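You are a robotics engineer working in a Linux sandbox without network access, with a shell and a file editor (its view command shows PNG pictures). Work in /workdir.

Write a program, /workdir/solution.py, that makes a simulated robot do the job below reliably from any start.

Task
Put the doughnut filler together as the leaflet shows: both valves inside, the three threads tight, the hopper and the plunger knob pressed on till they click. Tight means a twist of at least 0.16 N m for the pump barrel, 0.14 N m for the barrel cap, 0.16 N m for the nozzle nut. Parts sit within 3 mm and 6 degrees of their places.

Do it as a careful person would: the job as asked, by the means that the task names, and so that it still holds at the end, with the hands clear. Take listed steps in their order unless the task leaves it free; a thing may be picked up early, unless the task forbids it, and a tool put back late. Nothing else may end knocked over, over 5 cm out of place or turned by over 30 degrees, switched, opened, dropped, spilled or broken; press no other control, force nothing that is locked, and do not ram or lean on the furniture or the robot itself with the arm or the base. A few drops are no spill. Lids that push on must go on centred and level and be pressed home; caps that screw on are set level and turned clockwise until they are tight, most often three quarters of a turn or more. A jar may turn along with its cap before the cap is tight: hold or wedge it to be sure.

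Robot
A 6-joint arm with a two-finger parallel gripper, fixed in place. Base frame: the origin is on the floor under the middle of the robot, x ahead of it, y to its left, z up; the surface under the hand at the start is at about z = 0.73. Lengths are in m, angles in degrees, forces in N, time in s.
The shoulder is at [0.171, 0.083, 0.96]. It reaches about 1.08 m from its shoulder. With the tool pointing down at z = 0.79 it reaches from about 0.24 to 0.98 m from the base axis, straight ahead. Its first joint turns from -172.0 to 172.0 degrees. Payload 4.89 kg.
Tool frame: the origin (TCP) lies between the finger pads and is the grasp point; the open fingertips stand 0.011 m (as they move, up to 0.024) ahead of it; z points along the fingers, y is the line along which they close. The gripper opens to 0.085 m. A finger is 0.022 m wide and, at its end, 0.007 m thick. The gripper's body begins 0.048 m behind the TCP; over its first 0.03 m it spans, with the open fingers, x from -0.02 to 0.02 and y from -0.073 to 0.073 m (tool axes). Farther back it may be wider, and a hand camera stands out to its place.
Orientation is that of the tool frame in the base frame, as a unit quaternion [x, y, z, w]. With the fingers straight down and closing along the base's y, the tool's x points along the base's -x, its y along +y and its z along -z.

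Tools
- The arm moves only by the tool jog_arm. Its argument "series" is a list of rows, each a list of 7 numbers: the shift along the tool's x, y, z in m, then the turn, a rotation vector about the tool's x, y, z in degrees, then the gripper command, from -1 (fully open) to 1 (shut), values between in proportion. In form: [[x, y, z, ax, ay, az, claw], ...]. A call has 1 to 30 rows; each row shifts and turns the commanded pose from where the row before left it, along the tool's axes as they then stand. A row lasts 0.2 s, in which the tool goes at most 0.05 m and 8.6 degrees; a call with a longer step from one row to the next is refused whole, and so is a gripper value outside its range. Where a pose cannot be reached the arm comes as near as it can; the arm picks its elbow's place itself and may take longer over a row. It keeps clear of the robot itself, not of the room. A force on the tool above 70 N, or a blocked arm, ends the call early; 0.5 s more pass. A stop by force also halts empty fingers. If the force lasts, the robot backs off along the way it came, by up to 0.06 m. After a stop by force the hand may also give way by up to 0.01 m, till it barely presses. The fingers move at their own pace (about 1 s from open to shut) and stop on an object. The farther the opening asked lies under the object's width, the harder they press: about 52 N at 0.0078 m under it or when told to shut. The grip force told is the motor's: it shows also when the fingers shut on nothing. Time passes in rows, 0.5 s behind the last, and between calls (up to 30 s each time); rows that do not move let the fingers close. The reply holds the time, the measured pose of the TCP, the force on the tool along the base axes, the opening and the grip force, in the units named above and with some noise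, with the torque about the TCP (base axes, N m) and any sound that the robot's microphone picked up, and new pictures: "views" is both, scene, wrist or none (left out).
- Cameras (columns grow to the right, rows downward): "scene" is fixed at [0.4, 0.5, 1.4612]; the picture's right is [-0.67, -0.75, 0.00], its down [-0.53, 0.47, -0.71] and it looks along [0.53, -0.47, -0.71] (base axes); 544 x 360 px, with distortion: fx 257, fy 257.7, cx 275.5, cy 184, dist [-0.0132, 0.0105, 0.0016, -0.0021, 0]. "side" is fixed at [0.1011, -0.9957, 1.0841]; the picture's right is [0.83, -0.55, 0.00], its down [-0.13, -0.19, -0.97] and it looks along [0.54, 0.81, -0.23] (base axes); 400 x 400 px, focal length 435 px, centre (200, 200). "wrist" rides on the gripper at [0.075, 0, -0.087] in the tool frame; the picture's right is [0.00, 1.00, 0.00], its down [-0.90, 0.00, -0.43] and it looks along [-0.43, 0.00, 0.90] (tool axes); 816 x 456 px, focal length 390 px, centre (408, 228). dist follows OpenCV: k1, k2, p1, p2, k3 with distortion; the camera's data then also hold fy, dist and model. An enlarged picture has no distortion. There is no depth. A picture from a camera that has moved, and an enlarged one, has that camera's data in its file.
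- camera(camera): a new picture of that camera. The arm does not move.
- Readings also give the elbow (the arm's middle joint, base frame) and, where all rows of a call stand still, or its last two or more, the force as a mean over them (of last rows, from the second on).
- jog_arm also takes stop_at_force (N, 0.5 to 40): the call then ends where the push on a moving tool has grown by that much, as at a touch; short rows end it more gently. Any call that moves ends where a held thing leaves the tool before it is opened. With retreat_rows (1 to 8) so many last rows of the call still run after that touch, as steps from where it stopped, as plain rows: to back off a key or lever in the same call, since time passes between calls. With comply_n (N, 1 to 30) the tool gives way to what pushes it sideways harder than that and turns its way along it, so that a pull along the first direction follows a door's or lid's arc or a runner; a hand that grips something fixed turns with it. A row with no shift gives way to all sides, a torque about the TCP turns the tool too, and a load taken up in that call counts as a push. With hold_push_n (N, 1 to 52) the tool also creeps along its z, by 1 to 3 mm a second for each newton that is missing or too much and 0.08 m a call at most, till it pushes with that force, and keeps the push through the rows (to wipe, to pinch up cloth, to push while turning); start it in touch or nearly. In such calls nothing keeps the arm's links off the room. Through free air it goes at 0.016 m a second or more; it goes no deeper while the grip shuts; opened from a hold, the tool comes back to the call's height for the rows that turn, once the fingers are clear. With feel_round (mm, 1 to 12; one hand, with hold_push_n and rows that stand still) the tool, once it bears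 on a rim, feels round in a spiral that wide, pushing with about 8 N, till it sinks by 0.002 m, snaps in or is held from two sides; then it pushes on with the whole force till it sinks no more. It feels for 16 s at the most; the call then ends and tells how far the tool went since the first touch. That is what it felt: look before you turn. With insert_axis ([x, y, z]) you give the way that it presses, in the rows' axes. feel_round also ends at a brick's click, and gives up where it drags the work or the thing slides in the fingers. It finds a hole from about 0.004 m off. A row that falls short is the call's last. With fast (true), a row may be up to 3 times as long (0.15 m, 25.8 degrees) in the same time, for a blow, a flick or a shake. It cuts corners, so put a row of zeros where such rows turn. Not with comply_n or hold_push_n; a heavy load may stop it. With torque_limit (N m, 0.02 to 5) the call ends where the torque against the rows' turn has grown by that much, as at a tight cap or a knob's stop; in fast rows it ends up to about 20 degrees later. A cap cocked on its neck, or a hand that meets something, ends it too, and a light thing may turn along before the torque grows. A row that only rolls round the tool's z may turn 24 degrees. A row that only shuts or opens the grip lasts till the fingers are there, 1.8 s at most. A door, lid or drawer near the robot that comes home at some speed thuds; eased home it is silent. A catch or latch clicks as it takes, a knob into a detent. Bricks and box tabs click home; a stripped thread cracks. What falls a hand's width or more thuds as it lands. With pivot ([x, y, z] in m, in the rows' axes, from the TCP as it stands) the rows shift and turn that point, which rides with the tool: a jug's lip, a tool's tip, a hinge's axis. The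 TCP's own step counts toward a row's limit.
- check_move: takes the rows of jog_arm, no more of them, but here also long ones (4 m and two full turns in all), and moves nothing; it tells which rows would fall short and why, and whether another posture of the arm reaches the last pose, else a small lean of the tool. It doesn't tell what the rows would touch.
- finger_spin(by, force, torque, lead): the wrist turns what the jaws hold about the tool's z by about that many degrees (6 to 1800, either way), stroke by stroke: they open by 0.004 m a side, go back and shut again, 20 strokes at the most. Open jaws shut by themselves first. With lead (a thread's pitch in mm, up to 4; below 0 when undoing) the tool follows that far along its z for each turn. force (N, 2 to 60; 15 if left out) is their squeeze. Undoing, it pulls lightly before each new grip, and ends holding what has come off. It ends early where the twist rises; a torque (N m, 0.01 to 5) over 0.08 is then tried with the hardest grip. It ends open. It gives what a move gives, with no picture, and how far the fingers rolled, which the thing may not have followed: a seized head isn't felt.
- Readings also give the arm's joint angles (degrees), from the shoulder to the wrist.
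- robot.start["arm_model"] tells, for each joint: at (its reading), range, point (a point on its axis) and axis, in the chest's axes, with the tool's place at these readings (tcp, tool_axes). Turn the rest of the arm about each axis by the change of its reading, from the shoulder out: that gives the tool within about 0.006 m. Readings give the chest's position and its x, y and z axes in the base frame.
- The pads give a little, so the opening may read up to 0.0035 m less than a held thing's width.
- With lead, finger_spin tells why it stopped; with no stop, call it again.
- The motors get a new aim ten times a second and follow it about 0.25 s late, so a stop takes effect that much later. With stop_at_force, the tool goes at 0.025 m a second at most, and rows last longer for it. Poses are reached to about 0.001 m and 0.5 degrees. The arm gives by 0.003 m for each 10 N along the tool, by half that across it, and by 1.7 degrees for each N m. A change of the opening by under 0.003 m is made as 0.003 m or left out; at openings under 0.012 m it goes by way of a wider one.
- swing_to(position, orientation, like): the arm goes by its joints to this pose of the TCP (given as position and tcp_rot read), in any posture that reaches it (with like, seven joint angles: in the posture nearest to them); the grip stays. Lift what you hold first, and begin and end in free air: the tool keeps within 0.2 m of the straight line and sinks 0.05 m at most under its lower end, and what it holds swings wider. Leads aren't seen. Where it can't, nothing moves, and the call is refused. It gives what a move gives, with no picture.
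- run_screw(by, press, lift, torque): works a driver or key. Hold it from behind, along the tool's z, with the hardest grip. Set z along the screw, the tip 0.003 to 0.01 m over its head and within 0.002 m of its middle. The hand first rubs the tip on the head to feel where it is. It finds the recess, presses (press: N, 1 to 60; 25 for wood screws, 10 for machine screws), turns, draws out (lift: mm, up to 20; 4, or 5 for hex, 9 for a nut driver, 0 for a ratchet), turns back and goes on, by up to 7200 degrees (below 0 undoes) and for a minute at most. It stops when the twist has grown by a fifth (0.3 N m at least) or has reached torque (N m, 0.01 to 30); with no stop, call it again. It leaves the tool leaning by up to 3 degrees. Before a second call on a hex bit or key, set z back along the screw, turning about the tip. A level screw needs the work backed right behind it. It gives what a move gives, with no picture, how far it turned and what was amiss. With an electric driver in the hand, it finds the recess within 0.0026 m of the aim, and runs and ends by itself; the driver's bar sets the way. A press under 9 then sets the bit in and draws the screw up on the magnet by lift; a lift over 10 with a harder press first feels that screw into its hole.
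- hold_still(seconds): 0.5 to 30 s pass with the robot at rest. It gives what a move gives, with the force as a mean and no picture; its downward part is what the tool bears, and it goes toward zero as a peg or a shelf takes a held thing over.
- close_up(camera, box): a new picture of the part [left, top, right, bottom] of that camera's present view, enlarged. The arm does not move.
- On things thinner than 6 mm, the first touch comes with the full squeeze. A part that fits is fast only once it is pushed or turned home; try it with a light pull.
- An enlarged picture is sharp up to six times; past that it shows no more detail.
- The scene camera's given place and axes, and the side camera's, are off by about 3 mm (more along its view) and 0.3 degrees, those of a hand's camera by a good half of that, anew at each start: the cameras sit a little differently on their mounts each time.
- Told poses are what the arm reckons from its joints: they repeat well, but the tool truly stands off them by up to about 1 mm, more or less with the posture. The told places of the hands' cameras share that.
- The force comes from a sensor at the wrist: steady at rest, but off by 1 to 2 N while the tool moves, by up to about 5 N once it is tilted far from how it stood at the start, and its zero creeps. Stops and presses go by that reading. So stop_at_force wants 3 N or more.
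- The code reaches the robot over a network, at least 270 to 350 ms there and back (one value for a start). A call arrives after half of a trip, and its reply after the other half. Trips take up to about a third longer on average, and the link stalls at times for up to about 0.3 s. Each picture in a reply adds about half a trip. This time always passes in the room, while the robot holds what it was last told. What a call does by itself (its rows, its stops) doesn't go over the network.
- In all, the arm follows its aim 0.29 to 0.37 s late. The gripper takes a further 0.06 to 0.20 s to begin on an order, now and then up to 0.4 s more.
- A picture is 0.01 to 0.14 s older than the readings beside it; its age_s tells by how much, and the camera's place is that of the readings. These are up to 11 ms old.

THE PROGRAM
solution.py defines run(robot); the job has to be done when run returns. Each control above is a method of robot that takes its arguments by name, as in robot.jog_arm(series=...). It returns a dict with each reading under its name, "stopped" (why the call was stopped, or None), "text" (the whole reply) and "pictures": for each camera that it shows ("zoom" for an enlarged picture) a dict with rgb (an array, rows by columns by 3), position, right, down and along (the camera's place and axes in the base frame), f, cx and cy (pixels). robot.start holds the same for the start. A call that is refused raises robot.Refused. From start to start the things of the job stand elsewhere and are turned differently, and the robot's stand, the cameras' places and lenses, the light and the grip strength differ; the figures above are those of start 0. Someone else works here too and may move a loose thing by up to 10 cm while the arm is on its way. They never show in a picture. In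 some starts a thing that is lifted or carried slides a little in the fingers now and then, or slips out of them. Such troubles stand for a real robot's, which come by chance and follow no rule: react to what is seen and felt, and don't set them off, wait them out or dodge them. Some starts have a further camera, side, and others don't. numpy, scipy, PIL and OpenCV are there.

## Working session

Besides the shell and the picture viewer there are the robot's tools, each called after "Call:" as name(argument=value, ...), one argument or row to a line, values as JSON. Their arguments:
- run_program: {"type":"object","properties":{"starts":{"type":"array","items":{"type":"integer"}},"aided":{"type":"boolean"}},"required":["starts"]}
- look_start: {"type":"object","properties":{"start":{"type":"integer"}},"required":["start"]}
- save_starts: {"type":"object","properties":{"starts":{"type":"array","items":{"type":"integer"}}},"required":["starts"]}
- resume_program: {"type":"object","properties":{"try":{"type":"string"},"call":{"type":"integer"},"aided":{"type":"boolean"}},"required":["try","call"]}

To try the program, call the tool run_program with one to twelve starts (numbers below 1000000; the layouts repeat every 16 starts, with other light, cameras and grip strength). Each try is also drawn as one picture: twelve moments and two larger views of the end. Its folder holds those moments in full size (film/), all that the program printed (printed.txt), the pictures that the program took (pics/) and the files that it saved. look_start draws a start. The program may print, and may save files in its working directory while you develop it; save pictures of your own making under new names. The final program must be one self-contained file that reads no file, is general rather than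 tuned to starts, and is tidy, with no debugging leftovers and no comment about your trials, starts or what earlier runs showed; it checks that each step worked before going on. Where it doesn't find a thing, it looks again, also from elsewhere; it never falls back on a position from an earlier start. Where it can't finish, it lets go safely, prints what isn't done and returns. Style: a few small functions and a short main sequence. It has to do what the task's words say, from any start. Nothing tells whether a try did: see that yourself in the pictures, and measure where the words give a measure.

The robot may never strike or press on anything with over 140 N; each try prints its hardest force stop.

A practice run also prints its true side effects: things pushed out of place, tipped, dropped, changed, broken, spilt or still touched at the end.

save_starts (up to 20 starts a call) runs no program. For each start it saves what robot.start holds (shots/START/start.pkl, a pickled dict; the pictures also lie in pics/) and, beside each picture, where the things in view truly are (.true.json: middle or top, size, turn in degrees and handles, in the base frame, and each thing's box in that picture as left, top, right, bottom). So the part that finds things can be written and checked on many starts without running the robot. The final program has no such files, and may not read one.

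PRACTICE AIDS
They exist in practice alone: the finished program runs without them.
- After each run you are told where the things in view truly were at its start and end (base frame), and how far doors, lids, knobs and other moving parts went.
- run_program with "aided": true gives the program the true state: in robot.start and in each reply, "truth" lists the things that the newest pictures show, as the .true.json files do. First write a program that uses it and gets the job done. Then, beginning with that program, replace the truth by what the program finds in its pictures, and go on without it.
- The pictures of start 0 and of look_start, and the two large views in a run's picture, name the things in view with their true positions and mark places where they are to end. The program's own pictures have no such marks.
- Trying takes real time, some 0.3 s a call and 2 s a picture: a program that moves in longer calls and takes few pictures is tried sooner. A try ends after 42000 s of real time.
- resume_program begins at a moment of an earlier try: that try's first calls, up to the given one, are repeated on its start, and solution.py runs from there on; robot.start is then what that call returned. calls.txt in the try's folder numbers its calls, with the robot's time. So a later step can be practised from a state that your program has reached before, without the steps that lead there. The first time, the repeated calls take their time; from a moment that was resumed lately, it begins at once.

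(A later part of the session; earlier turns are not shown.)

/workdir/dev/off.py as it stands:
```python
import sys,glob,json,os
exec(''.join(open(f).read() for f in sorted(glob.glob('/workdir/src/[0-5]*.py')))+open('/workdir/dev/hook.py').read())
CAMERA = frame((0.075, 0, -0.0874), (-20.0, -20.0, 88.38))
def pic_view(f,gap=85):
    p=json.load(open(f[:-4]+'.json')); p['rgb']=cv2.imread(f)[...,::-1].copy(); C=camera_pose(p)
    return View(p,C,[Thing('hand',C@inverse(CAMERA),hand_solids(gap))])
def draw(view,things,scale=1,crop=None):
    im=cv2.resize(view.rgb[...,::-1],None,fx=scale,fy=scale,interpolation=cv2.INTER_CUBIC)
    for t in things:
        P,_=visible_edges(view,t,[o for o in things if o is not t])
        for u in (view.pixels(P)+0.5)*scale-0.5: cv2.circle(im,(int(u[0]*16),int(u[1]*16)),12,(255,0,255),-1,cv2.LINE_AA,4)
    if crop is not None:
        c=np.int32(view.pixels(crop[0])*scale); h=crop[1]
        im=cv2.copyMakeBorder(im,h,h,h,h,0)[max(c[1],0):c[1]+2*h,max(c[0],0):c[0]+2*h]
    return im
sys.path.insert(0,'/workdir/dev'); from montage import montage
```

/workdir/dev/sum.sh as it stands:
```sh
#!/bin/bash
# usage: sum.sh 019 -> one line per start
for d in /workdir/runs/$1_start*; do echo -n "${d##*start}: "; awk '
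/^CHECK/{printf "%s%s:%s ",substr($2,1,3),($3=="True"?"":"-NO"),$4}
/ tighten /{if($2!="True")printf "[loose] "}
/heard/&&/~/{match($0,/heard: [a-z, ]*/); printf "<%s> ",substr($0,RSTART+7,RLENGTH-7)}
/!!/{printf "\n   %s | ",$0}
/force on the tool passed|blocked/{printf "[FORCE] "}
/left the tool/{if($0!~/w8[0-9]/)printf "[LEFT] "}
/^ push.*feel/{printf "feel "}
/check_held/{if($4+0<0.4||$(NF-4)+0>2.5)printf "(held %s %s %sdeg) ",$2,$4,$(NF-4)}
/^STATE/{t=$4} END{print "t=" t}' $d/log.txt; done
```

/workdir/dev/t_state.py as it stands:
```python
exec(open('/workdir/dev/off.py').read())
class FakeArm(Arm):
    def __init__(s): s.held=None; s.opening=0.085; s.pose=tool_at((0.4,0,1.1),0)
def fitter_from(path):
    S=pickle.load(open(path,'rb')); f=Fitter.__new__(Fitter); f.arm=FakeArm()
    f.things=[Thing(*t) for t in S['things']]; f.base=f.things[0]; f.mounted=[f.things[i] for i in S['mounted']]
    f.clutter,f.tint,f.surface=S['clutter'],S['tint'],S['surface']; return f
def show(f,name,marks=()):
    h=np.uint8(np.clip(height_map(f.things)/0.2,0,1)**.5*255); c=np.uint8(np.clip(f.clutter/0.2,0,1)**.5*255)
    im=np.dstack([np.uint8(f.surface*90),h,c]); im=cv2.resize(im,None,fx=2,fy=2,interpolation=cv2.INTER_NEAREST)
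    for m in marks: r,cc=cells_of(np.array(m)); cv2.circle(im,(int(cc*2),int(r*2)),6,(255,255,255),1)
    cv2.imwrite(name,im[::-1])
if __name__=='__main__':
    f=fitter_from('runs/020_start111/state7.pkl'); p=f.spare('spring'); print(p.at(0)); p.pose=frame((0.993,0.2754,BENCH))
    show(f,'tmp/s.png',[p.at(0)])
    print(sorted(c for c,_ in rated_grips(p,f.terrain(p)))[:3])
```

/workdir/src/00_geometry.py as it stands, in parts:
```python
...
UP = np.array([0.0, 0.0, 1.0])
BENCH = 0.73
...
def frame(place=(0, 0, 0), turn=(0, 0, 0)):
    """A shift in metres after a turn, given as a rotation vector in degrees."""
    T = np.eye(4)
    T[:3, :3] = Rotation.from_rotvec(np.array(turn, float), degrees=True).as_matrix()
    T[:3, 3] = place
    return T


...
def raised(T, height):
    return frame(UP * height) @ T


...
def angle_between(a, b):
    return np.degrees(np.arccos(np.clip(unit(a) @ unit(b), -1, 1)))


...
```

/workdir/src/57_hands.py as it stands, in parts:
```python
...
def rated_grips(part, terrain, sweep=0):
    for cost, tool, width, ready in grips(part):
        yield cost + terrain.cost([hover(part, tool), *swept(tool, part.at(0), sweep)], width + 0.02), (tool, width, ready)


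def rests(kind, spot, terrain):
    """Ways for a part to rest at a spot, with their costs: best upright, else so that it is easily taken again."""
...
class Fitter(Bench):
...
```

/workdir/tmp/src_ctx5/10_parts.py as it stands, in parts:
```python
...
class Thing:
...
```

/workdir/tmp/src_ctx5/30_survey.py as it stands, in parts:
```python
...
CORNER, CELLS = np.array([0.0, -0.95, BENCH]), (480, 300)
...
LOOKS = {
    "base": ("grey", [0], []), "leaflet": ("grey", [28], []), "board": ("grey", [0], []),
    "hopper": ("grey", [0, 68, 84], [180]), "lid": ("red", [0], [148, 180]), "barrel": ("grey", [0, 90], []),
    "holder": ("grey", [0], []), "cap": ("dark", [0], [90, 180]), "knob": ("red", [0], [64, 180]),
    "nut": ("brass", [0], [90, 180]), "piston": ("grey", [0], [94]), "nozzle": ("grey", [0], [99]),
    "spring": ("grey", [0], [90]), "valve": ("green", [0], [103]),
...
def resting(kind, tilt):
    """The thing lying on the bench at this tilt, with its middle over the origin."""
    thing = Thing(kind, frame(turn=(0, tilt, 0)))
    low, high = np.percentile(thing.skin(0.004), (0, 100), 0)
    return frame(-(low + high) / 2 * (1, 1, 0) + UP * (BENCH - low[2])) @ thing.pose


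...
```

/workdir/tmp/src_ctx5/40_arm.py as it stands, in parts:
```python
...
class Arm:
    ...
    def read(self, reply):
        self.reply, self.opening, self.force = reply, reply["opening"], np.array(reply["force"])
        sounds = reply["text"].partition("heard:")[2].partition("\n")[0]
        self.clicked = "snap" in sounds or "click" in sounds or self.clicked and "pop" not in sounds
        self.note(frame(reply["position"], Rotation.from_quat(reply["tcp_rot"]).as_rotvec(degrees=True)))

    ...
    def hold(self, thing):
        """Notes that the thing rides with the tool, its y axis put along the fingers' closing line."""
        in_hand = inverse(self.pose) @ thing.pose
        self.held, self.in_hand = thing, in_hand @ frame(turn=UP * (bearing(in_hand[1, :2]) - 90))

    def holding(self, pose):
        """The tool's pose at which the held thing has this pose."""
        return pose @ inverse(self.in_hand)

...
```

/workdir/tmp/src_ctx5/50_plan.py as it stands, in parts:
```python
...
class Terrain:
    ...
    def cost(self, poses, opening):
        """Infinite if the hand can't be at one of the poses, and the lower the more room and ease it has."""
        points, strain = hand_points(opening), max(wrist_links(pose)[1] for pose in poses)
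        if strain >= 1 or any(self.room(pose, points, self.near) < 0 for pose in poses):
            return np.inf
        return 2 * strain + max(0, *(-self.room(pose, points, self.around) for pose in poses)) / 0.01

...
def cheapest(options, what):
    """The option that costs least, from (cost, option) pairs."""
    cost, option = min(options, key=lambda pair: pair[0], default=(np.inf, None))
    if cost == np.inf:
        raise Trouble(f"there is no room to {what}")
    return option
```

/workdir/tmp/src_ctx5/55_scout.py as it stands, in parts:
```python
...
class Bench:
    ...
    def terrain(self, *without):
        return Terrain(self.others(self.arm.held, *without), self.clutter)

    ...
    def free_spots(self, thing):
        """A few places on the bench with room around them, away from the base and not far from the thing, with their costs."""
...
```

```bash
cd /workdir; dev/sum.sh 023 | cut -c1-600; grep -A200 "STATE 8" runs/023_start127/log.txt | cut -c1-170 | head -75
```

```text
112: val:0.9 val:0.9 noz:0.6 nut:1.1 bar:-0.2 pis:0.2 feel cap:0.3 spr:-1.3 <snap> kno:0.7 <snap> hop:-0.2 [LEFT] 
     !! insert stopped in row 6: the held thing left the tool; the commanded pose is now the measured one | [LEFT] lid-NO:-94.3 lid:0.2 t=1919.7
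113: val:0.3 val:0.1 noz:0.4 feel nut:0.8 bar:-0.9 pis:-0.4 feel cap:0.0 spr:-3.0 <snap> kno:0.3 <snap> hop:-0.1 lid:0.4 t=1886.9
114: val:0.6 [LEFT] 
     !! insert stopped in row 6: the held thing left the tool; the commanded pose is now the measured one | [LEFT] val-NO:-1.1 val:1.8 noz:0.6 nut:0.8 bar:0.1 pis:-0.5 feel cap:0.3 spr:0.6 <snap> kno:0.8 <snap> hop:-0.3 lid:0.3 t=2278.9
115: val:1.0 val:1.5 noz:1.3 feel nut:1.4 (held barrel 0.37 0.0deg) bar:0.2 pis:0.9 
     !! grasp the cap is not where it was | cap-NO:-105.1 feel cap:0.9 spr:-2.4 <snap> kno:1.0 <snap> hop:0.2 lid:0.5 t=2040.8
116: val:0.2 
     !! grasp the valve is not where it was | val-NO:-41.0 val:2.8 val:-0.0 noz:1.7 nut:0.8 bar:-0.1 pis:-0.2 feel cap:0.7 spr:-1.8 <snap> kno:0.5 <snap> hop:-0.1 [LEFT] 
     !! insert stopped in row 7: the held thing left the tool; the commanded pose is now the measured one | [LEFT] lid-NO:-86.0 lid:0.3 t=2461.3
117: val:1.1 
     !! grasp the valve is not where it was | val-NO:-41.2 
     !! fetch the valve is not where it was | val-NO:-28.8 [LEFT] 
     !! insert stopped in row 10: the held thing left the tool; the commanded pose is now the measured one | [LEFT] val-NO:21.8 val:-0.1 noz:0.4 nut:1.1 bar:0.0 pis:-0.3 feel cap:0.3 spr:0.2 <snap> kno:0.6 feel feel feel (held hopper 0.21 0.0deg) (held hopper 0.67 4.0deg) feel feel feel 
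     !! insert the hopper does not go in | (held hopper 0.29 0.0deg) (held hopper 0.73 3.0deg) hop-NO:-50.5 feel <snap> hop:-0.0 (held lid 0.39 0.0deg) feel lid:0.4 t=2704.1
118: val:2.0 val:0.8 noz:0.2 nut:1.3 bar:0.3 pis:0.3 feel cap:0.8 spr:-3.6 <snap> kno:1.2 <snap> hop:0.1 lid:0.8 t=1926.3
119: val:1.4 val:0.7 noz:0.6 feel nut:1.5 bar:0.2 pis:0.3 feel cap:0.6 (held spring 0.71 3.5deg) spr:-2.9 <snap> kno:0.9 feel <snap> hop:-0.0 lid:0.6 t=1946.7
127: val:0.4 val:0.3 noz:0.9 nut:0.4 bar:-0.5 pis:0.4 
     !! grasp the cap is not where it was | cap-NO:-104.9 feel cap:0.7 spr:-1.2 [LEFT] 
     !! insert stopped in row 5: the held thing left the tool; the commanded pose is now the measured one | [LEFT] kno-NO:-82.9 [LEFT] 
     !! fetch stopped in row 6: the held thing left the tool; the commanded pose is now the measured one | [LEFT] kno-NO:-100.6 
     !! fetch the knob cannot be stood up | kno-NO:-124.0 
     !! fetch the knob cannot be stood up | kno-NO:-124.0 
     !! fetch the knob cannot be stood up | kno-NO:-124.0 [LEFT] 
     !! fetch stopped in row 5: the held thing left the tool; the commanded pose is now the measured one | [LEFT] kno-NO:-99.8 t=1702.8
STATE 8 time 1702.8
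   fit#81 knob grasp 0.66 moved [-0.3, 0.1, 0.0] 0.0 tilt 0.0 z 0.0
   fit#82 knob grasp 0.6 moved [-0.2, 0.2, 0.0] 0.0 tilt 0.1 z 0.1
 grasp knob t1725 z39.9 F[0.1, 0.4, -0.3] w38.9/51 inhand [0.4, 0.4, 39.8] lean 0.0
   fit#83 knob check_held 0.6 moved [0.0, 0.2, 0.0] 0.0 tilt 0.1 z 29.9
    ~ t1731 z109.9 F[0.4, -0.3, -0.8] w0.0/22 stopped in row 5: the held thing left the tool; the commanded pose is now the measured one
  !! insert stopped in row 5: the held thing left the tool; the commanded pose is now the measured one
   fit#83 base check 0.62 moved [0.1, -0.2, 0.0] 0.0 tilt 0.0 z -0.0
   fit#84 knob check 0.15 moved [0.5, 0.5, 1.7] 0.4 tilt 0.4 z 154.7
   fit#85 knob check 0.16 moved [0.3, -0.1, 0.1] 0.6 tilt 0.5 z 158.1
   fit#86 knob check 0.16 moved [0.4, 0.1, 0.6] 0.4 tilt 0.4 z 163.6
CHECK knob False -82.9 tilt 0.5 t1751 z235.7 F[0.2, 0.1, -0.7] w85.1/0
  find knob 0.52 ([799.9, 48.5, 744.9], 55.0) 4
   fit#87 knob confirm 0.32 moved [0.7, -1.0, -0.6] 2.0 tilt 53.0 z 5.9
  find knob 0.6 ([800.8, 48.9, 744.5], 180.0) 3
   fit#88 knob confirm 0.67 moved [0.1, 0.2, -0.0] 0.0 tilt 180.0 z 29.0
   fit#89 knob look_over 0.64 moved [-0.1, 0.0, -0.0] 0.0 tilt 180.0 z 29.0
   fit#90 knob grasp 0.71 moved [-0.1, 0.2, 0.0] 0.0 tilt 180.0 z 29.0
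   fit#91 knob grasp 0.72 moved [-0.5, 0.2, -0.0] 0.0 tilt 179.9 z 29.1
 grasp knob t1875 z26.5 F[-0.2, 0.3, -0.8] w39.5/49 inhand [9.4, 0.4, 7.1] lean 50.0
   fit#92 knob check_held 0.7 moved [-0.0, -0.0, -0.0] 0.0 tilt 179.9 z 58.1
   fit#93 knob check_held 0.68 moved [0.0, -0.1, -0.0] 0.0 tilt 179.9 z 53.9
    ~ t1908 z26.2 F[1.6, 0.8, 0.7] w39.5/49 stopped in row 7: F
 lower gap -0.2 off [-0.0, -0.1] tilt 180.0 t1908 z26.2 F[1.6, 0.8, 0.7] w39.5/49
   fit#94 knob look_over 0.62 moved [-0.1, 1.1, -0.0] 0.0 tilt 180.0 z 29.0
   fit#95 knob grasp 0.67 moved [0.2, -0.6, -0.0] 0.0 tilt 180.0 z 29.0
   fit#96 knob grasp 0.71 moved [0.6, -0.2, -0.0] 0.0 tilt 179.9 z 29.2
 grasp knob t1953 z25.8 F[1.5, 0.8, 0.4] w39.5/49 inhand [9.7, 0.5, 6.4] lean 50.0
   fit#97 knob check_held 0.7 moved [-0.0, 0.0, -0.0] 0.0 tilt 179.9 z 59.3
    ~ t1968 z49.3 F[1.2, 0.6, 0.8] w7.3/1 stopped in row 6: the held thing left the tool; the commanded pose is now the measured one
  !! fetch stopped in row 6: the held thing left the tool; the commanded pose is now the measured one
   fit#97 base check 0.61 moved [0.0, 0.3, 0.0] 0.0 tilt 0.1 z -0.0
   fit#98 knob check 0.16 moved [0.6, -0.1, 2.2] 0.9 tilt 0.8 z 155.2
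   fit#99 knob check 0.16 moved [0.8, 0.0, -0.5] 0.2 tilt 0.2 z 157.4
   fit#100 knob check 0.16 moved [0.2, -0.1, -0.3] 0.5 tilt 0.4 z 162.7
CHECK knob False -100.6 tilt 178.2 t1989 z234.7 F[0.8, -0.6, -0.4] w84.8/0
  find knob 0.39 ([755.8, -39.5, 745.3], 58.0) 4
   fit#101 knob confirm 0.34 moved [-0.9, 0.7, -0.7] 3.2 tilt 55.3 z 6.9
  find knob 0.59 ([754.6, -39.5, 744.5], 180.0) 3
   fit#102 knob confirm 0.6 moved [-0.0, -0.2, -0.0] 0.0 tilt 180.0 z 29.0
   fit#103 knob look_over 0.65 moved [0.2, 0.3, -0.0] 0.0 tilt 180.0 z 29.0
   fit#104 knob grasp 0.66 moved [0.2, -0.4, 0.0] 0.0 tilt 180.0 z 29.0
   fit#105 knob grasp 0.68 moved [0.6, 0.0, -0.0] 0.0 tilt 179.9 z 29.5
 grasp knob t2115 z26.5 F[0.9, 1.4, 0.8] w39.5/49 inhand [10.0, 0.4, 7.3] lean 50.0
   fit#106 knob check_held 0.69 moved [0.0, 0.0, -0.0] 0.0 tilt 179.9 z 59.0
   fit#107 knob check_held 0.66 moved [0.0, -0.1, -0.0] 0.0 tilt 179.6 z 52.9
    ~ t2138 z25.9 F[1.0, 1.6, 2.1] w39.5/49 stopped in row 7: F
 lower gap -0.1 off [0.4, -0.1] tilt 180.0 t2138 z25.9 F[1.0, 1.6, 2.1] w39.5/49
   fit#108 knob look_over 0.66 moved [-0.0, -0.2, -0.0] 0.0 tilt 180.0 z 29.0
   fit#109 knob grasp 0.68 moved [0.2, -0.1, 0.0] 0.0 tilt 180.0 z 29.0
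   fit#110 knob grasp 0.71 moved [-0.1, -0.3, -0.0] 0.0 tilt 179.9 z 29.0
 grasp knob t2183 z26.2 F[0.8, 1.6, 1.1] w40.0/50 inhand [10.0, 0.4, 7.4] lean 50.0
   fit#111 knob check_held 0.7 moved [0.0, 0.0, -0.0] 0.0 tilt 179.9 z 59.0
   fit#112 knob check_held 0.66 moved [0.1, -0.1, -0.0] 0.0 tilt 179.9 z 53.1
    ~ t2208 z25.9 F[0.3, 1.4, 2.5] w40.0/49 stopped in row 7: F
 lower gap -0.3 off [0.5, 0.7] tilt 180.0 t2208 z25.9 F[0.3, 1.4, 2.5] w40.0/49
   fit#113 knob look_over 0.61 moved [0.0, 1.0, -0.0] 0.0 tilt 180.0 z 29.0
   fit#114 knob grasp 0.68 moved [0.4, -0.3, 0.0] 0.0 tilt 180.0 z 29.0
   fit#115 knob grasp 0.71 moved [0.0, 0.2, -0.0] 0.0 tilt 180.0 z 29.1
 grasp knob t2253 z26.5 F[0.9, 1.7, 1.3] w39.5/48 inhand [9.5, 0.4, 7.3] lean 50.0
   fit#116 knob check_held 0.7 moved [-0.0, 0.0, -0.0] 0.0 tilt 180.0 z 59.6
   fit#117 knob check_held 0.67 moved [-0.0, -0.1, -0.0] 0.0 tilt 179.9 z 53.2
    ~ t2278 z26.2 F[0.9, 1.8, 2.1] w39.5/48 stopped in row 7: F
 lower gap -0.2 off [-0.1, -0.8] tilt 180.0 t2278 z26.2 F[0.9, 1.8, 2.1] w39.5/48
   fit#118 knob look_over 0.64 moved [-0.3, -0.8, -0.0] 0.0 tilt 180.0 z 29.0
   fit#119 knob grasp 0.67 moved [0.2, -0.4, 0.0] 0.0 tilt 180.0 z 29.0
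   fit#120 knob grasp 0.69 moved [0.4, 0.4, -0.0] 0.0 tilt 180.0 z 29.3
 grasp knob t2323 z26.8 F[1.0, 1.7, 1.8] w39.5/49 inhand [9.9, 0.5, 7.9] lean 50.0
   fit#121 knob check_held 0.7 moved [-0.0, 0.0, -0.0] 0.0 tilt 179.9 z 58.5
   fit#122 knob check_held 0.66 moved [0.0, -0.0, -0.0] 0.0 tilt 180.0 z 53.7
    ~ t2348 z26.3 F[0.5, 2.0, 1.7] w39.5/49 stopped in row 7: F
 lower gap -0.1 off [-0.0, 0.0] tilt 180.0 t2348 z26.3 F[0.5, 2.0, 1.7] w39.5/49
  !! fetch the knob cannot be stood up
   fit#122 base check 0.61 moved [-0.0, -0.0, -0.0] 0.0 tilt 0.1 z -0.0
   fit#123 knob check 0.15 moved [0.7, 0.9, 0.1] 1.1 tilt 1.2 z 153.0
```

```bash
cd /workdir && for s in 112 114 116 117; do echo == $s; grep -B4 -A16 "~.*left the tool" runs/023_start$s/log.txt | grep -v "check 0\.\|!!" | cut -c1-130; done; grep "left the tool" runs/023_start127/log.txt | grep '~' | cut -c1-60
```

```text
== 112
   fit#91 lid grasp 0.62 moved [0.6, 0.9, 0.0] 0.0 tilt 0.0 z 0.0
   fit#92 lid grasp 0.65 moved [-0.1, -0.1, -0.0] 0.0 tilt 0.0 z 0.2
 grasp lid t1774 z45.2 F[-0.4, 0.7, 1.3] w25.7/52 inhand [-0.2, -0.2, 45.0] lean 0.0
   fit#93 lid check_held 0.66 moved [0.2, -0.1, -0.0] 0.0 tilt 0.1 z 29.7
    ~ t1780 z124.9 F[0.3, 0.1, 0.8] w0.0/31 stopped in row 6: the held thing left the tool; the commanded pose is now the measured
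CHECK lid False -94.3 tilt 0.2 t1800 z288.5 F[0.3, 0.5, 0.3] w84.8/0
  find lid 0.56 ([459.6, 108.2, 747.0], 0.0) 4
   fit#96 lid confirm 0.6 moved [0.7, -0.3, 0.0] 0.0 tilt 0.0 z 0.0
   fit#97 lid grasp 0.64 moved [-0.0, -0.1, 0.0] 0.0 tilt 0.0 z 0.0
   fit#98 lid grasp 0.69 moved [-0.3, 0.0, 0.0] 0.0 tilt 0.1 z -0.1
 grasp lid t1867 z44.5 F[0.9, 1.1, 1.6] w25.7/52 inhand [-0.3, -0.1, 44.7] lean 0.0
   fit#99 lid check_held 0.68 moved [0.2, -0.0, -0.0] 0.0 tilt 0.0 z 29.8
   fit#100 lid check_held 0.69 moved [0.1, -0.1, -0.0] 0.0 tilt 0.2 z 202.2
   fit#100 base insert 0.66 moved [0.1, -0.2, 0.0] 0.0 tilt 0.0 z -0.0
   fit#101 hopper insert 0.72 moved [0.1, -0.0, 0.0] 0.0 tilt 0.1 z 50.3
    ~ t1885 z223.6 F[0.7, 0.7, 1.1] w25.7/52 stopped in row 6: F
 lower gap 4.6 off [0.2, -0.4] tilt 0.0 t1885 z223.6 F[0.7, 0.7, 1.1] w25.7/52
== 114
   fit#8 valve grasp 0.53 moved [-1.7, 0.7, -0.0] 0.0 tilt 0.0 z -0.0
   fit#9 valve grasp 0.52 moved [-0.5, -0.1, 0.0] 0.0 tilt 0.2 z 0.0
 grasp valve t275 z47.0 F[0.7, -0.3, -0.4] w11.8/50 inhand [5.1, -0.5, 46.8] lean 10.0
   fit#10 valve check_held 0.6 moved [-0.1, -0.1, -0.0] 0.0 tilt 0.2 z 29.7
    ~ t281 z87.1 F[0.6, 0.4, -0.8] w0.0/37 stopped in row 6: the held thing left the tool; the commanded pose is now the measured 
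CHECK valve False -1.1 tilt 2.8 t301 z126.9 F[0.2, -0.1, -0.2] w85.1/0
  find valve 0.38 ([458.4, -23.8, 738.6], 102.0) 4
   fit#13 valve confirm 0.47 moved [-0.2, -0.3, 1.8] 2.4 tilt 104.1 z 14.1
   fit#14 valve look_over 0.48 moved [0.3, -0.1, 0.0] 0.1 tilt 104.1 z 14.1
   fit#15 valve grasp 0.54 moved [-0.1, 0.0, 0.1] 0.8 tilt 103.4 z 14.3
   fit#16 valve grasp 0.56 moved [-0.9, -1.8, 0.0] 0.0 tilt 103.4 z 14.4
 grasp valve t388 z29.9 F[0.3, 0.5, 0.0] w11.8/50 inhand [29.7, -1.0, 12.0] lean 7.0
   fit#17 valve check_held 0.55 moved [0.0, 0.0, -0.0] 0.0 tilt 103.3 z 43.2
   fit#18 valve check_held 0.58 moved [0.0, 0.0, -0.0] 0.0 tilt 103.4 z 37.5
    ~ t406 z29.7 F[0.3, 0.1, 0.3] w11.8/50 stopped in row 6: F
 lower gap 0.6 off [-0.1, 0.0] tilt 103.0 t406 z29.7 F[0.3, 0.1, 0.3] w11.8/50
   fit#19 valve look_over 0.38 moved [-0.6, -0.8, -0.0] 2.7 tilt 101.0 z 13.3
== 116
   fit#118 lid grasp 0.58 moved [1.2, -0.8, 0.0] 0.0 tilt 0.0 z 0.0
   fit#119 lid grasp 0.67 moved [-0.8, -0.1, 0.0] 0.0 tilt 0.1 z 0.3
 grasp lid t2314 z44.6 F[-0.1, -1.3, 0.8] w25.5/53 inhand [0.9, -0.0, 44.3] lean 0.0
   fit#120 lid check_held 0.63 moved [-0.0, 0.1, -0.0] 0.0 tilt 0.0 z 29.7
    ~ t2320 z132.8 F[-0.3, -1.1, 0.2] w0.0/36 stopped in row 7: the held thing left the tool; the commanded pose is now the measur
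CHECK lid False -86.0 tilt 0.3 t2340 z288.7 F[-0.3, -1.6, -0.2] w84.7/0
  find lid 0.59 ([509.7, 461.1, 747.0], 0.0) 4
   fit#123 lid confirm 0.58 moved [0.5, -0.5, 0.0] 0.0 tilt 0.0 z 0.0
   fit#124 lid grasp 0.64 moved [0.3, -0.2, 0.0] 0.0 tilt 0.0 z 0.0
   fit#125 lid grasp 0.66 moved [-0.2, -0.8, 0.0] 0.0 tilt 0.0 z -0.1
 grasp lid t2411 z44.9 F[-0.4, -1.1, 0.9] w25.5/53 inhand [1.1, -0.1, 45.0] lean 0.0
   fit#126 lid check_held 0.66 moved [0.0, 0.1, -0.0] 0.0 tilt 0.0 z 30.0
   fit#127 lid check_held 0.66 moved [-0.0, 0.0, 0.0] 0.0 tilt 0.2 z 201.6
   fit#127 base insert 0.64 moved [-0.5, 0.6, 0.0] 0.0 tilt 0.0 z 0.0
   fit#128 hopper insert 0.62 moved [0.1, -0.5, -0.0] 0.1 tilt 0.1 z 50.4
    ~ t2430 z219.0 F[-0.1, -1.1, 0.9] w25.5/52 stopped in row 9: F
 lower gap -0.3 off [-0.4, 0.3] tilt 0.0 t2430 z219.0 F[-0.1, -1.1, 0.9] w25.5/52
== 117
   fit#28 valve grasp 0.57 moved [0.1, 0.1, 0.0] 0.0 tilt 0.0 z 0.0
   fit#29 valve grasp 0.54 moved [0.1, -0.7, -0.0] 0.0 tilt 0.0 z 0.2
 grasp valve t533 z46.5 F[0.5, 0.3, 0.4] w12.0/51 inhand [1.1, -0.1, 46.3] lean 0.0
   fit#30 valve check_held 0.62 moved [0.0, -0.4, -0.0] 0.0 tilt 0.0 z 30.6
    ~ t539 z109.3 F[0.1, 0.5, 0.1] w0.0/41 stopped in row 10: the held thing left the tool; the commanded pose is now the measured
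CHECK valve False 21.8 tilt 0.4 t561 z127.9 F[-0.2, 0.2, 0.1] w85.2/0
  find valve 0.51 ([749.5, 37.7, 739.2], 101.0) 4
   fit#33 valve confirm 0.47 moved [-0.5, 0.0, 0.2] 1.2 tilt 101.9 z 12.8
   fit#34 valve look_over 0.48 moved [0.1, 0.4, 1.2] 2.3 tilt 104.2 z 14.0
   fit#35 valve grasp 0.68 moved [0.3, 0.4, -0.5] 1.3 tilt 103.0 z 13.5
   fit#36 valve grasp 0.59 moved [0.0, 0.7, -0.0] 0.0 tilt 103.0 z 13.5
 grasp valve t642 z23.3 F[2.4, 0.3, 0.1] w12.0/51 inhand [11.1, 0.1, 43.6] lean 63.0
   fit#37 valve check_held 0.53 moved [0.2, 0.1, -0.0] 0.0 tilt 103.0 z 44.0
   fit#38 valve check_held 0.59 moved [-0.3, 0.2, -0.0] 0.0 tilt 0.3 z 23.9
    ~ t661 z41.7 F[0.6, 0.9, 1.7] w12.0/51 stopped in row 6: F
 lower gap 1.2 off [-0.1, -0.3] tilt 0.0 t661 z41.7 F[0.6, 0.9, 1.7] w12.0/51
   fit#39 valve look_over 0.57 moved [0.9, -0.3, 0.0] 0.0 tilt 0.0 z 0.0
    ~ t1731 z109.9 F[0.4, -0.3, -0.8] w0.0/22 stopped in row
    ~ t1968 z49.3 F[1.2, 0.6, 0.8] w7.3/1 stopped in row 6: 
    ~ t3380 z51.2 F[0.7, 1.8, 0.7] w9.2/1 stopped in row 5: 
```

```bash
cd /workdir && grep -A70 "STATE 9" runs/023_start117/log.txt | cut -c1-260 | head -62
```

```text
STATE 9 time 2228.9
   fit#119 hopper look_over 0.6 moved [-0.1, 0.5, -0.5] 0.2 tilt 67.5 z 15.5
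   fit#120 hopper grasp 0.73 moved [0.3, -0.0, 0.0] 0.0 tilt 67.5 z 15.6
   fit#121 hopper grasp 0.68 moved [-3.1, -0.3, -0.4] 1.7 tilt 67.2 z 15.5
 grasp hopper t2265 z75.7 F[0.6, 0.6, 1.8] w6.5/50 inhand [90.1, -48.5, 101.6] lean 22.0
   fit#122 hopper check_held 0.64 moved [-0.1, -0.1, 0.0] 0.0 tilt 67.1 z 45.1
   fit#123 hopper check_held 0.64 moved [-0.2, -0.0, 0.1] 0.1 tilt 67.1 z 45.2
   fit#124 hopper check_held 0.68 moved [0.0, -0.1, -0.0] 0.0 tilt 0.5 z 81.2
   fit#125 hopper check_held 0.69 moved [-0.0, 0.1, -0.0] 0.1 tilt 0.6 z 81.2
   fit#126 base insert 0.49 moved [2.0, 0.1, -0.0] 0.0 tilt 0.1 z 0.1
    ~ t2282 z198.2 F[2.2, 0.7, 1.3] w6.5/50 stopped in row 5: F
 lower gap 10.9 off [0.5, -0.8] tilt 0.0 t2282 z198.2 F[2.2, 0.7, 1.3] w6.5/50
 push 10 feel t2299 z196.2 F[1.7, 2.3, 7.7] w6.5/50 foot 59.5 mean force: [1.9, 3.04, 7.09] | the tool went since the first touch: [-0.0003, -0.0006, -0.0018]
 push 10 feel t2316 z196.4 F[2.0, 3.2, 8.1] w6.5/51 foot 59.6 mean force: [1.62, 3.35, 7.58] | the tool went since the first touch: [-0.0007, -0.0009, 0.0002]
 push 10 feel t2334 z195.7 F[1.0, 4.2, 7.6] w6.5/50 foot 58.8 mean force: [1.81, 3.34, 7.41] | the tool went since the first touch: [0.0007, 0.0016, -0.0007]
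   fit#127 hopper check_held 0.21 moved [-1.1, -1.6, 0.0] 0.0 tilt 0.3 z 81.0
   fit#128 hopper check_held 0.67 moved [-8.5, -3.7, 2.5] 4.0 tilt 3.7 z 83.6
   fit#129 base insert 0.4 moved [0.4, 0.1, 0.0] 0.0 tilt 0.1 z 0.1
    ~ t2347 z198.2 F[2.4, 1.0, 1.3] w6.5/50 stopped in row 5: F
 lower gap 11.1 off [0.4, -0.2] tilt 0.0 t2347 z198.2 F[2.4, 1.0, 1.3] w6.5/50
 push 10 feel t2364 z196.1 F[2.2, 2.7, 7.9] w6.5/50 foot 59.8 mean force: [1.96, 2.71, 7.12] | the tool went since the first touch: [-0.0005, 0.0007, -0.002]
 push 10 feel t2381 z196.0 F[1.0, 3.9, 9.4] w6.5/50 foot 59.3 mean force: [2.01, 2.98, 7.31] | the tool went since the first touch: [0.0002, -0.0002, -0.0001]
 push 10 feel t2398 z195.6 F[3.2, 1.7, 7.4] w6.5/50 foot 59.3 mean force: [1.31, 3.24, 7.39] | the tool went since the first touch: [-0.0008, 0.0011, -0.0004]
  !! insert the hopper does not go in
   fit#130 hopper check_held 0.29 moved [-2.0, -0.6, 0.0] 0.0 tilt 0.4 z 23.5
   fit#131 hopper check_held 0.73 moved [-6.6, 1.1, 1.8] 3.0 tilt 2.7 z 25.2
    ~ t2431 z137.5 F[2.7, 0.4, 0.8] w6.5/50 stopped in row 6: F
 lower gap 0.5 off [0.1, -0.3] tilt 0.0 t2431 z137.5 F[2.7, 0.4, 0.8] w6.5/50
   fit#132 base check 0.65 moved [-2.4, -0.4, 0.0] 0.0 tilt 0.1 z 0.1
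   fit#133 hopper check 0.18 moved [-0.1, 0.1, -1.8] 0.4 tilt 0.3 z 48.7
   fit#134 hopper check 0.18 moved [-0.1, 0.0, -2.5] 0.1 tilt 0.1 z 53.0
CHECK hopper False -50.5 tilt 0.0 t2452 z230.9 F[0.2, -0.1, 1.3] w84.8/0
  find hopper 0.73 ([389.2, -314.8, 795.5], 0.0) 4
   fit#135 hopper confirm 0.73 moved [0.0, 0.2, 0.0] 0.0 tilt 0.0 z 0.0
   fit#136 hopper grasp 0.73 moved [-0.0, -0.3, 0.0] 0.0 tilt 0.0 z 0.0
   fit#137 hopper grasp 0.74 moved [-0.1, 0.2, 0.5] 0.7 tilt 0.7 z 0.5
 grasp hopper t2529 z137.7 F[0.9, 0.1, 1.0] w4.3/48 inhand [42.9, 44.8, 130.4] lean 20.0
   fit#138 hopper check_held 0.7 moved [0.1, -0.0, 0.0] 0.0 tilt 0.8 z 30.8
   fit#139 hopper check_held 0.7 moved [0.2, -0.0, 0.0] 0.1 tilt 0.8 z 30.8
   fit#140 hopper check_held 0.72 moved [0.0, -0.0, 0.0] 0.0 tilt 0.3 z 81.8
   fit#141 hopper check_held 0.72 moved [-0.0, 0.1, 0.1] 0.0 tilt 0.4 z 81.8
   fit#141 base insert 0.63 moved [0.3, 0.1, -0.0] 0.0 tilt 0.1 z 0.1
    ~ t2548 z197.5 F[0.0, -0.1, 0.6] w4.3/48 stopped in row 6: F
 lower gap 9.3 off [-0.1, 0.1] tilt 0.0 t2548 z197.5 F[0.0, -0.1, 0.6] w4.3/48
 push 10 feel t2566 z189.8 F[-1.6, -4.6, 8.1] w4.3/48 foot 51.7 mean force: [-0.47, -1.94, 7.0] | the tool went since the first touch: [0.0016, -0.0001, 0.0006]
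    ~ t2591 z162.8 F[0.3, -0.1, 2.4] w40.0/0 stopped in row 21: F
 push 12  t2594 z162.1 F[0.3, -0.3, 12.5] w40.0/1 foot None mean force: [0.67, 0.18, 11.03]
 push 20  t2597 z162.0 F[0.0, 0.3, 19.6] w40.0/1 foot None mean force: [0.2, 0.63, 19.2]
    ~ t2601 z161.1 F[-4.0, 0.8, 29.4] w40.0/0 mf: [-2.89, 0.98, 27.29] | heard: snap
 push 28  t2601 z161.1 F[-4.0, 0.8, 29.4] w40.0/0 foot None mean force: [-2.89, 0.98, 27.29] | heard: snap
   fit#141 base check 0.63 moved [-0.2, -0.6, -0.0] 0.0 tilt 0.1 z 0.1
   fit#142 hopper check 0.77 moved [-0.2, 0.6, -0.0] 0.1 tilt 0.1 z 50.5
   fit#143 hopper check 0.77 moved [-0.2, 0.6, -5.0] 0.1 tilt 0.1 z 50.5
CHECK hopper True -0.0 tilt 0.1 t2618 z231.9 F[-0.1, -0.4, 0.8] w85.2/0
STATE 10 time 2618.3
   fit#144 lid grasp 0.52 moved [-0.2, 0.7, 0.0] 0.0 tilt 0.0 z 0.0
   fit#145 lid grasp 0.6 moved [-0.0, -0.2, 0.0] 0.0 tilt 0.0 z 0.2
 grasp lid t2640 z45.3 F[0.4, 0.3, 1.4] w25.6/51 inhand [0.5, -0.3, 45.1] lean 0.0
   fit#146 lid check_held 0.6 moved [0.1, 0.1, 0.0] 0.0 tilt 0.0 z 29.9
   fit#147 lid check_held 0.39 moved [-0.0, -0.0, -0.0] 0.0 tilt 0.3 z 200.4
   fit#147 base insert 0.73 moved [0.3, 0.2, -0.0] 0.0 tilt 0.1 z 0.1
   fit#148 hopper insert 0.84 moved [0.2, -0.2, -0.0] 0.0 tilt 0.1 z 50.5
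```

View /workdir/runs/023_start117/o126_base_insert.jpg

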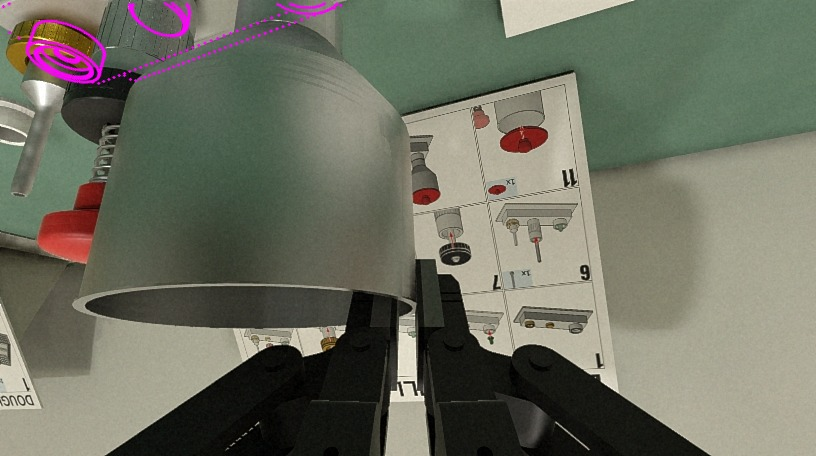

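```bash
cd /workdir && grep -h "base insert" runs/02[03]_start*/log.txt | awk '{gsub(/[\[\],]/,""); d=sqrt($6^2+$7^2); if(d>1.0||$4<0.45) print $4,$6,$7}' | sort | tr '\n' ';'; echo; grep -h "base insert" runs/02[03]_start*/log.txt | wc -l; grep -h "base check" runs/02[03]_start*/log.txt | awk '{gsub(/[\[\],]/,""); d=sqrt($6^2+$7^2); if(d>1.0||$4<0.42) print $4,$6,$7}' | sort | tr '\n' ';'
```

```text
0.4 0.4 0.1;0.43 0.0 -0.5;0.49 1.0 0.7;0.49 2.0 0.1;0.51 1.4 0.8;0.54 -1.0 -0.6;0.56 -0.1 1.2;0.61 -1.0 0.2;0.62 -0.5 -1.3;0.63 2.1 -0.4;0.65 -1.0 0.4;0.67 -1.0 0.7;0.7 -0.4 1.5;0.73 -1.0 0.3;0.73 0.3 1.0;
193
0.51 -1.0 0.4;0.51 0.1 -1.5;0.57 -1.7 0.5;0.59 -1.3 0.6;0.6 0.8 -0.8;0.61 0.8 1.4;0.62 -1.0 -0.7;0.62 0.0 -1.3;0.63 0.2 1.1;0.65 -2.4 -0.4;0.68 0.2 1.1;
```

```bash
cd /workdir && cat > dev/t_flip.py <<'EOF'
import sys
exec(open('/workdir/dev/t_state.py').read().split("if __name__")[0])
def chain(f,part):
    txt=''
    for n in range(5):
        try:
            tool,width,ready=cheapest(rated_grips(part,f.terrain(part)),'take')
            if ready: return txt+' ok',n
            f.arm.pose=tool; f.arm.hold(part); f.arm.opening=width; arm=f.arm; terrain=f.terrain()
            txt+=f' L{angle_between(-part.axis,tool[:3,2]):.0f}'
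            seats=[(cost + far, pose) for far, spot in f.free_spots(part) for cost, pose in rests(part.kind, spot, terrain)]
            poses = lambda seat: [raised(arm.holding(seat), 0.024), raised(arm.holding(seat), 0.004)]
            part.pose=cheapest(((cost + terrain.cost(poses(seat), arm.opening + 0.014), seat) for cost, seat in seats),'set'); arm.held=None
            txt+=f'>T{angle_between(UP,part.axis):.0f}'
        except Trouble as e: f.arm.held=None; return txt+' ***'+str(e)[-4:],9
    return txt+' ***LOOP',9
if __name__=='__main__':
  for kind in sys.argv[1:]:
    for tilt in sum(LOOKS[kind][1:],[]):
        if not tilt: continue
        res={}
        for r in (0.42,0.62,0.85):
            for yaw in (range(0,360,60) if tilt%180 else [0]):
                f=Fitter.__new__(Fitter); f.arm=FakeArm(); f.mounted=[]; f.clutter=np.zeros(CELLS,np.float32)
                f.surface=np.zeros(CELLS,np.float32); f.surface[60:400,80:240]=1
                f.base=Thing('base',frame((0.6,0.3,BENCH))); p=Thing(kind,frame((r,0,0),UP*yaw)@resting(kind,tilt)); f.things=[f.base,p]
                t,n=chain(f,p); res.setdefault(t,[]).append(f'{r}/{yaw}')
        print(kind,tilt,' |'.join(f'{t} x{len(v)}'+(str(v) if '*' in t else '') for t,v in res.items()),flush=True)
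EOF
sed -i 's/"knob": ("red", \[0\], \[64, 180\])/"knob": ("red", [0], [64, 90, 180])/' src/30_survey.py; nproc
(time python3 dev/t_flip.py knob nut cap valve > tmp/f1.txt) 2>&1 | grep real & python3 dev/t_flip.py spring piston nozzle barrel lid > tmp/f2.txt; wait; cat tmp/f1.txt tmp/f2.txt
```

```text
2
Still running in the background as job /tmp/bash_jobs.1000/b25f01caa31c (pid 23838).
```

```bash
cd /workdir; cat /tmp/bash_jobs.1000/b25f01caa31c/rc 2>/dev/null; cat tmp/f1.txt tmp/f2.txt; pgrep -af t_flip
```

```text
knob 64  L40>T0 ok x10 | L55>T0 ok x5 | L50>T0 ok x3
knob 90  L40>T0 ok x10 | L90>T64 L40>T0 ok x2 | L55>T0 ok x6
knob 180  L130>T90 L40>T0 ok x3
nut 90  L40>T0 ok x10 | L90>T90 L40>T0 ok x2 | L55>T0 ok x6
nut 180  L130>T90 L40>T0 ok x3
spring 90  L40>T0 ok x10 | L90>T90 L40>T0 ok x2 | L55>T0 ok x6
piston 94  L40>T0 ok x10 | L110>T94 L40>T0 ok x1 | L55>T0 ok x4 | L90>T94 L40>T0 ok x2 | L50>T0 ok x1
nozzle 99  L40>T0 ok x9 | L110>T99 L40>T0 ok x1 | L55>T0 ok x4 | L50>T0 ok x2 | L90>T99 L40>T0 ok x2
barrel 90  L40>T0 ok x11 | L90>T90 L40>T0 ok x3 | L55>T0 ok x4
lid 148  L130>T148 L130>T148 L130>T148 L130>T148 L130>T148 ***LOOP x14['0.42/0', '0.42/60', '0.42/120', '0.42/240', '0.42/300', '0.62/0', '0.62/60', '0.62/120', '0.62/240', '0.62/300', '0.85/60', '0.85/120', '0.85/240', '0.85/300'] | ***take x2['0.42/180', '0.85/0'] | L110>T148 L130>T148 L130>T148 L130>T148 L130>T148 ***LOOP x2['0.62/180', '0.85/180']
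```

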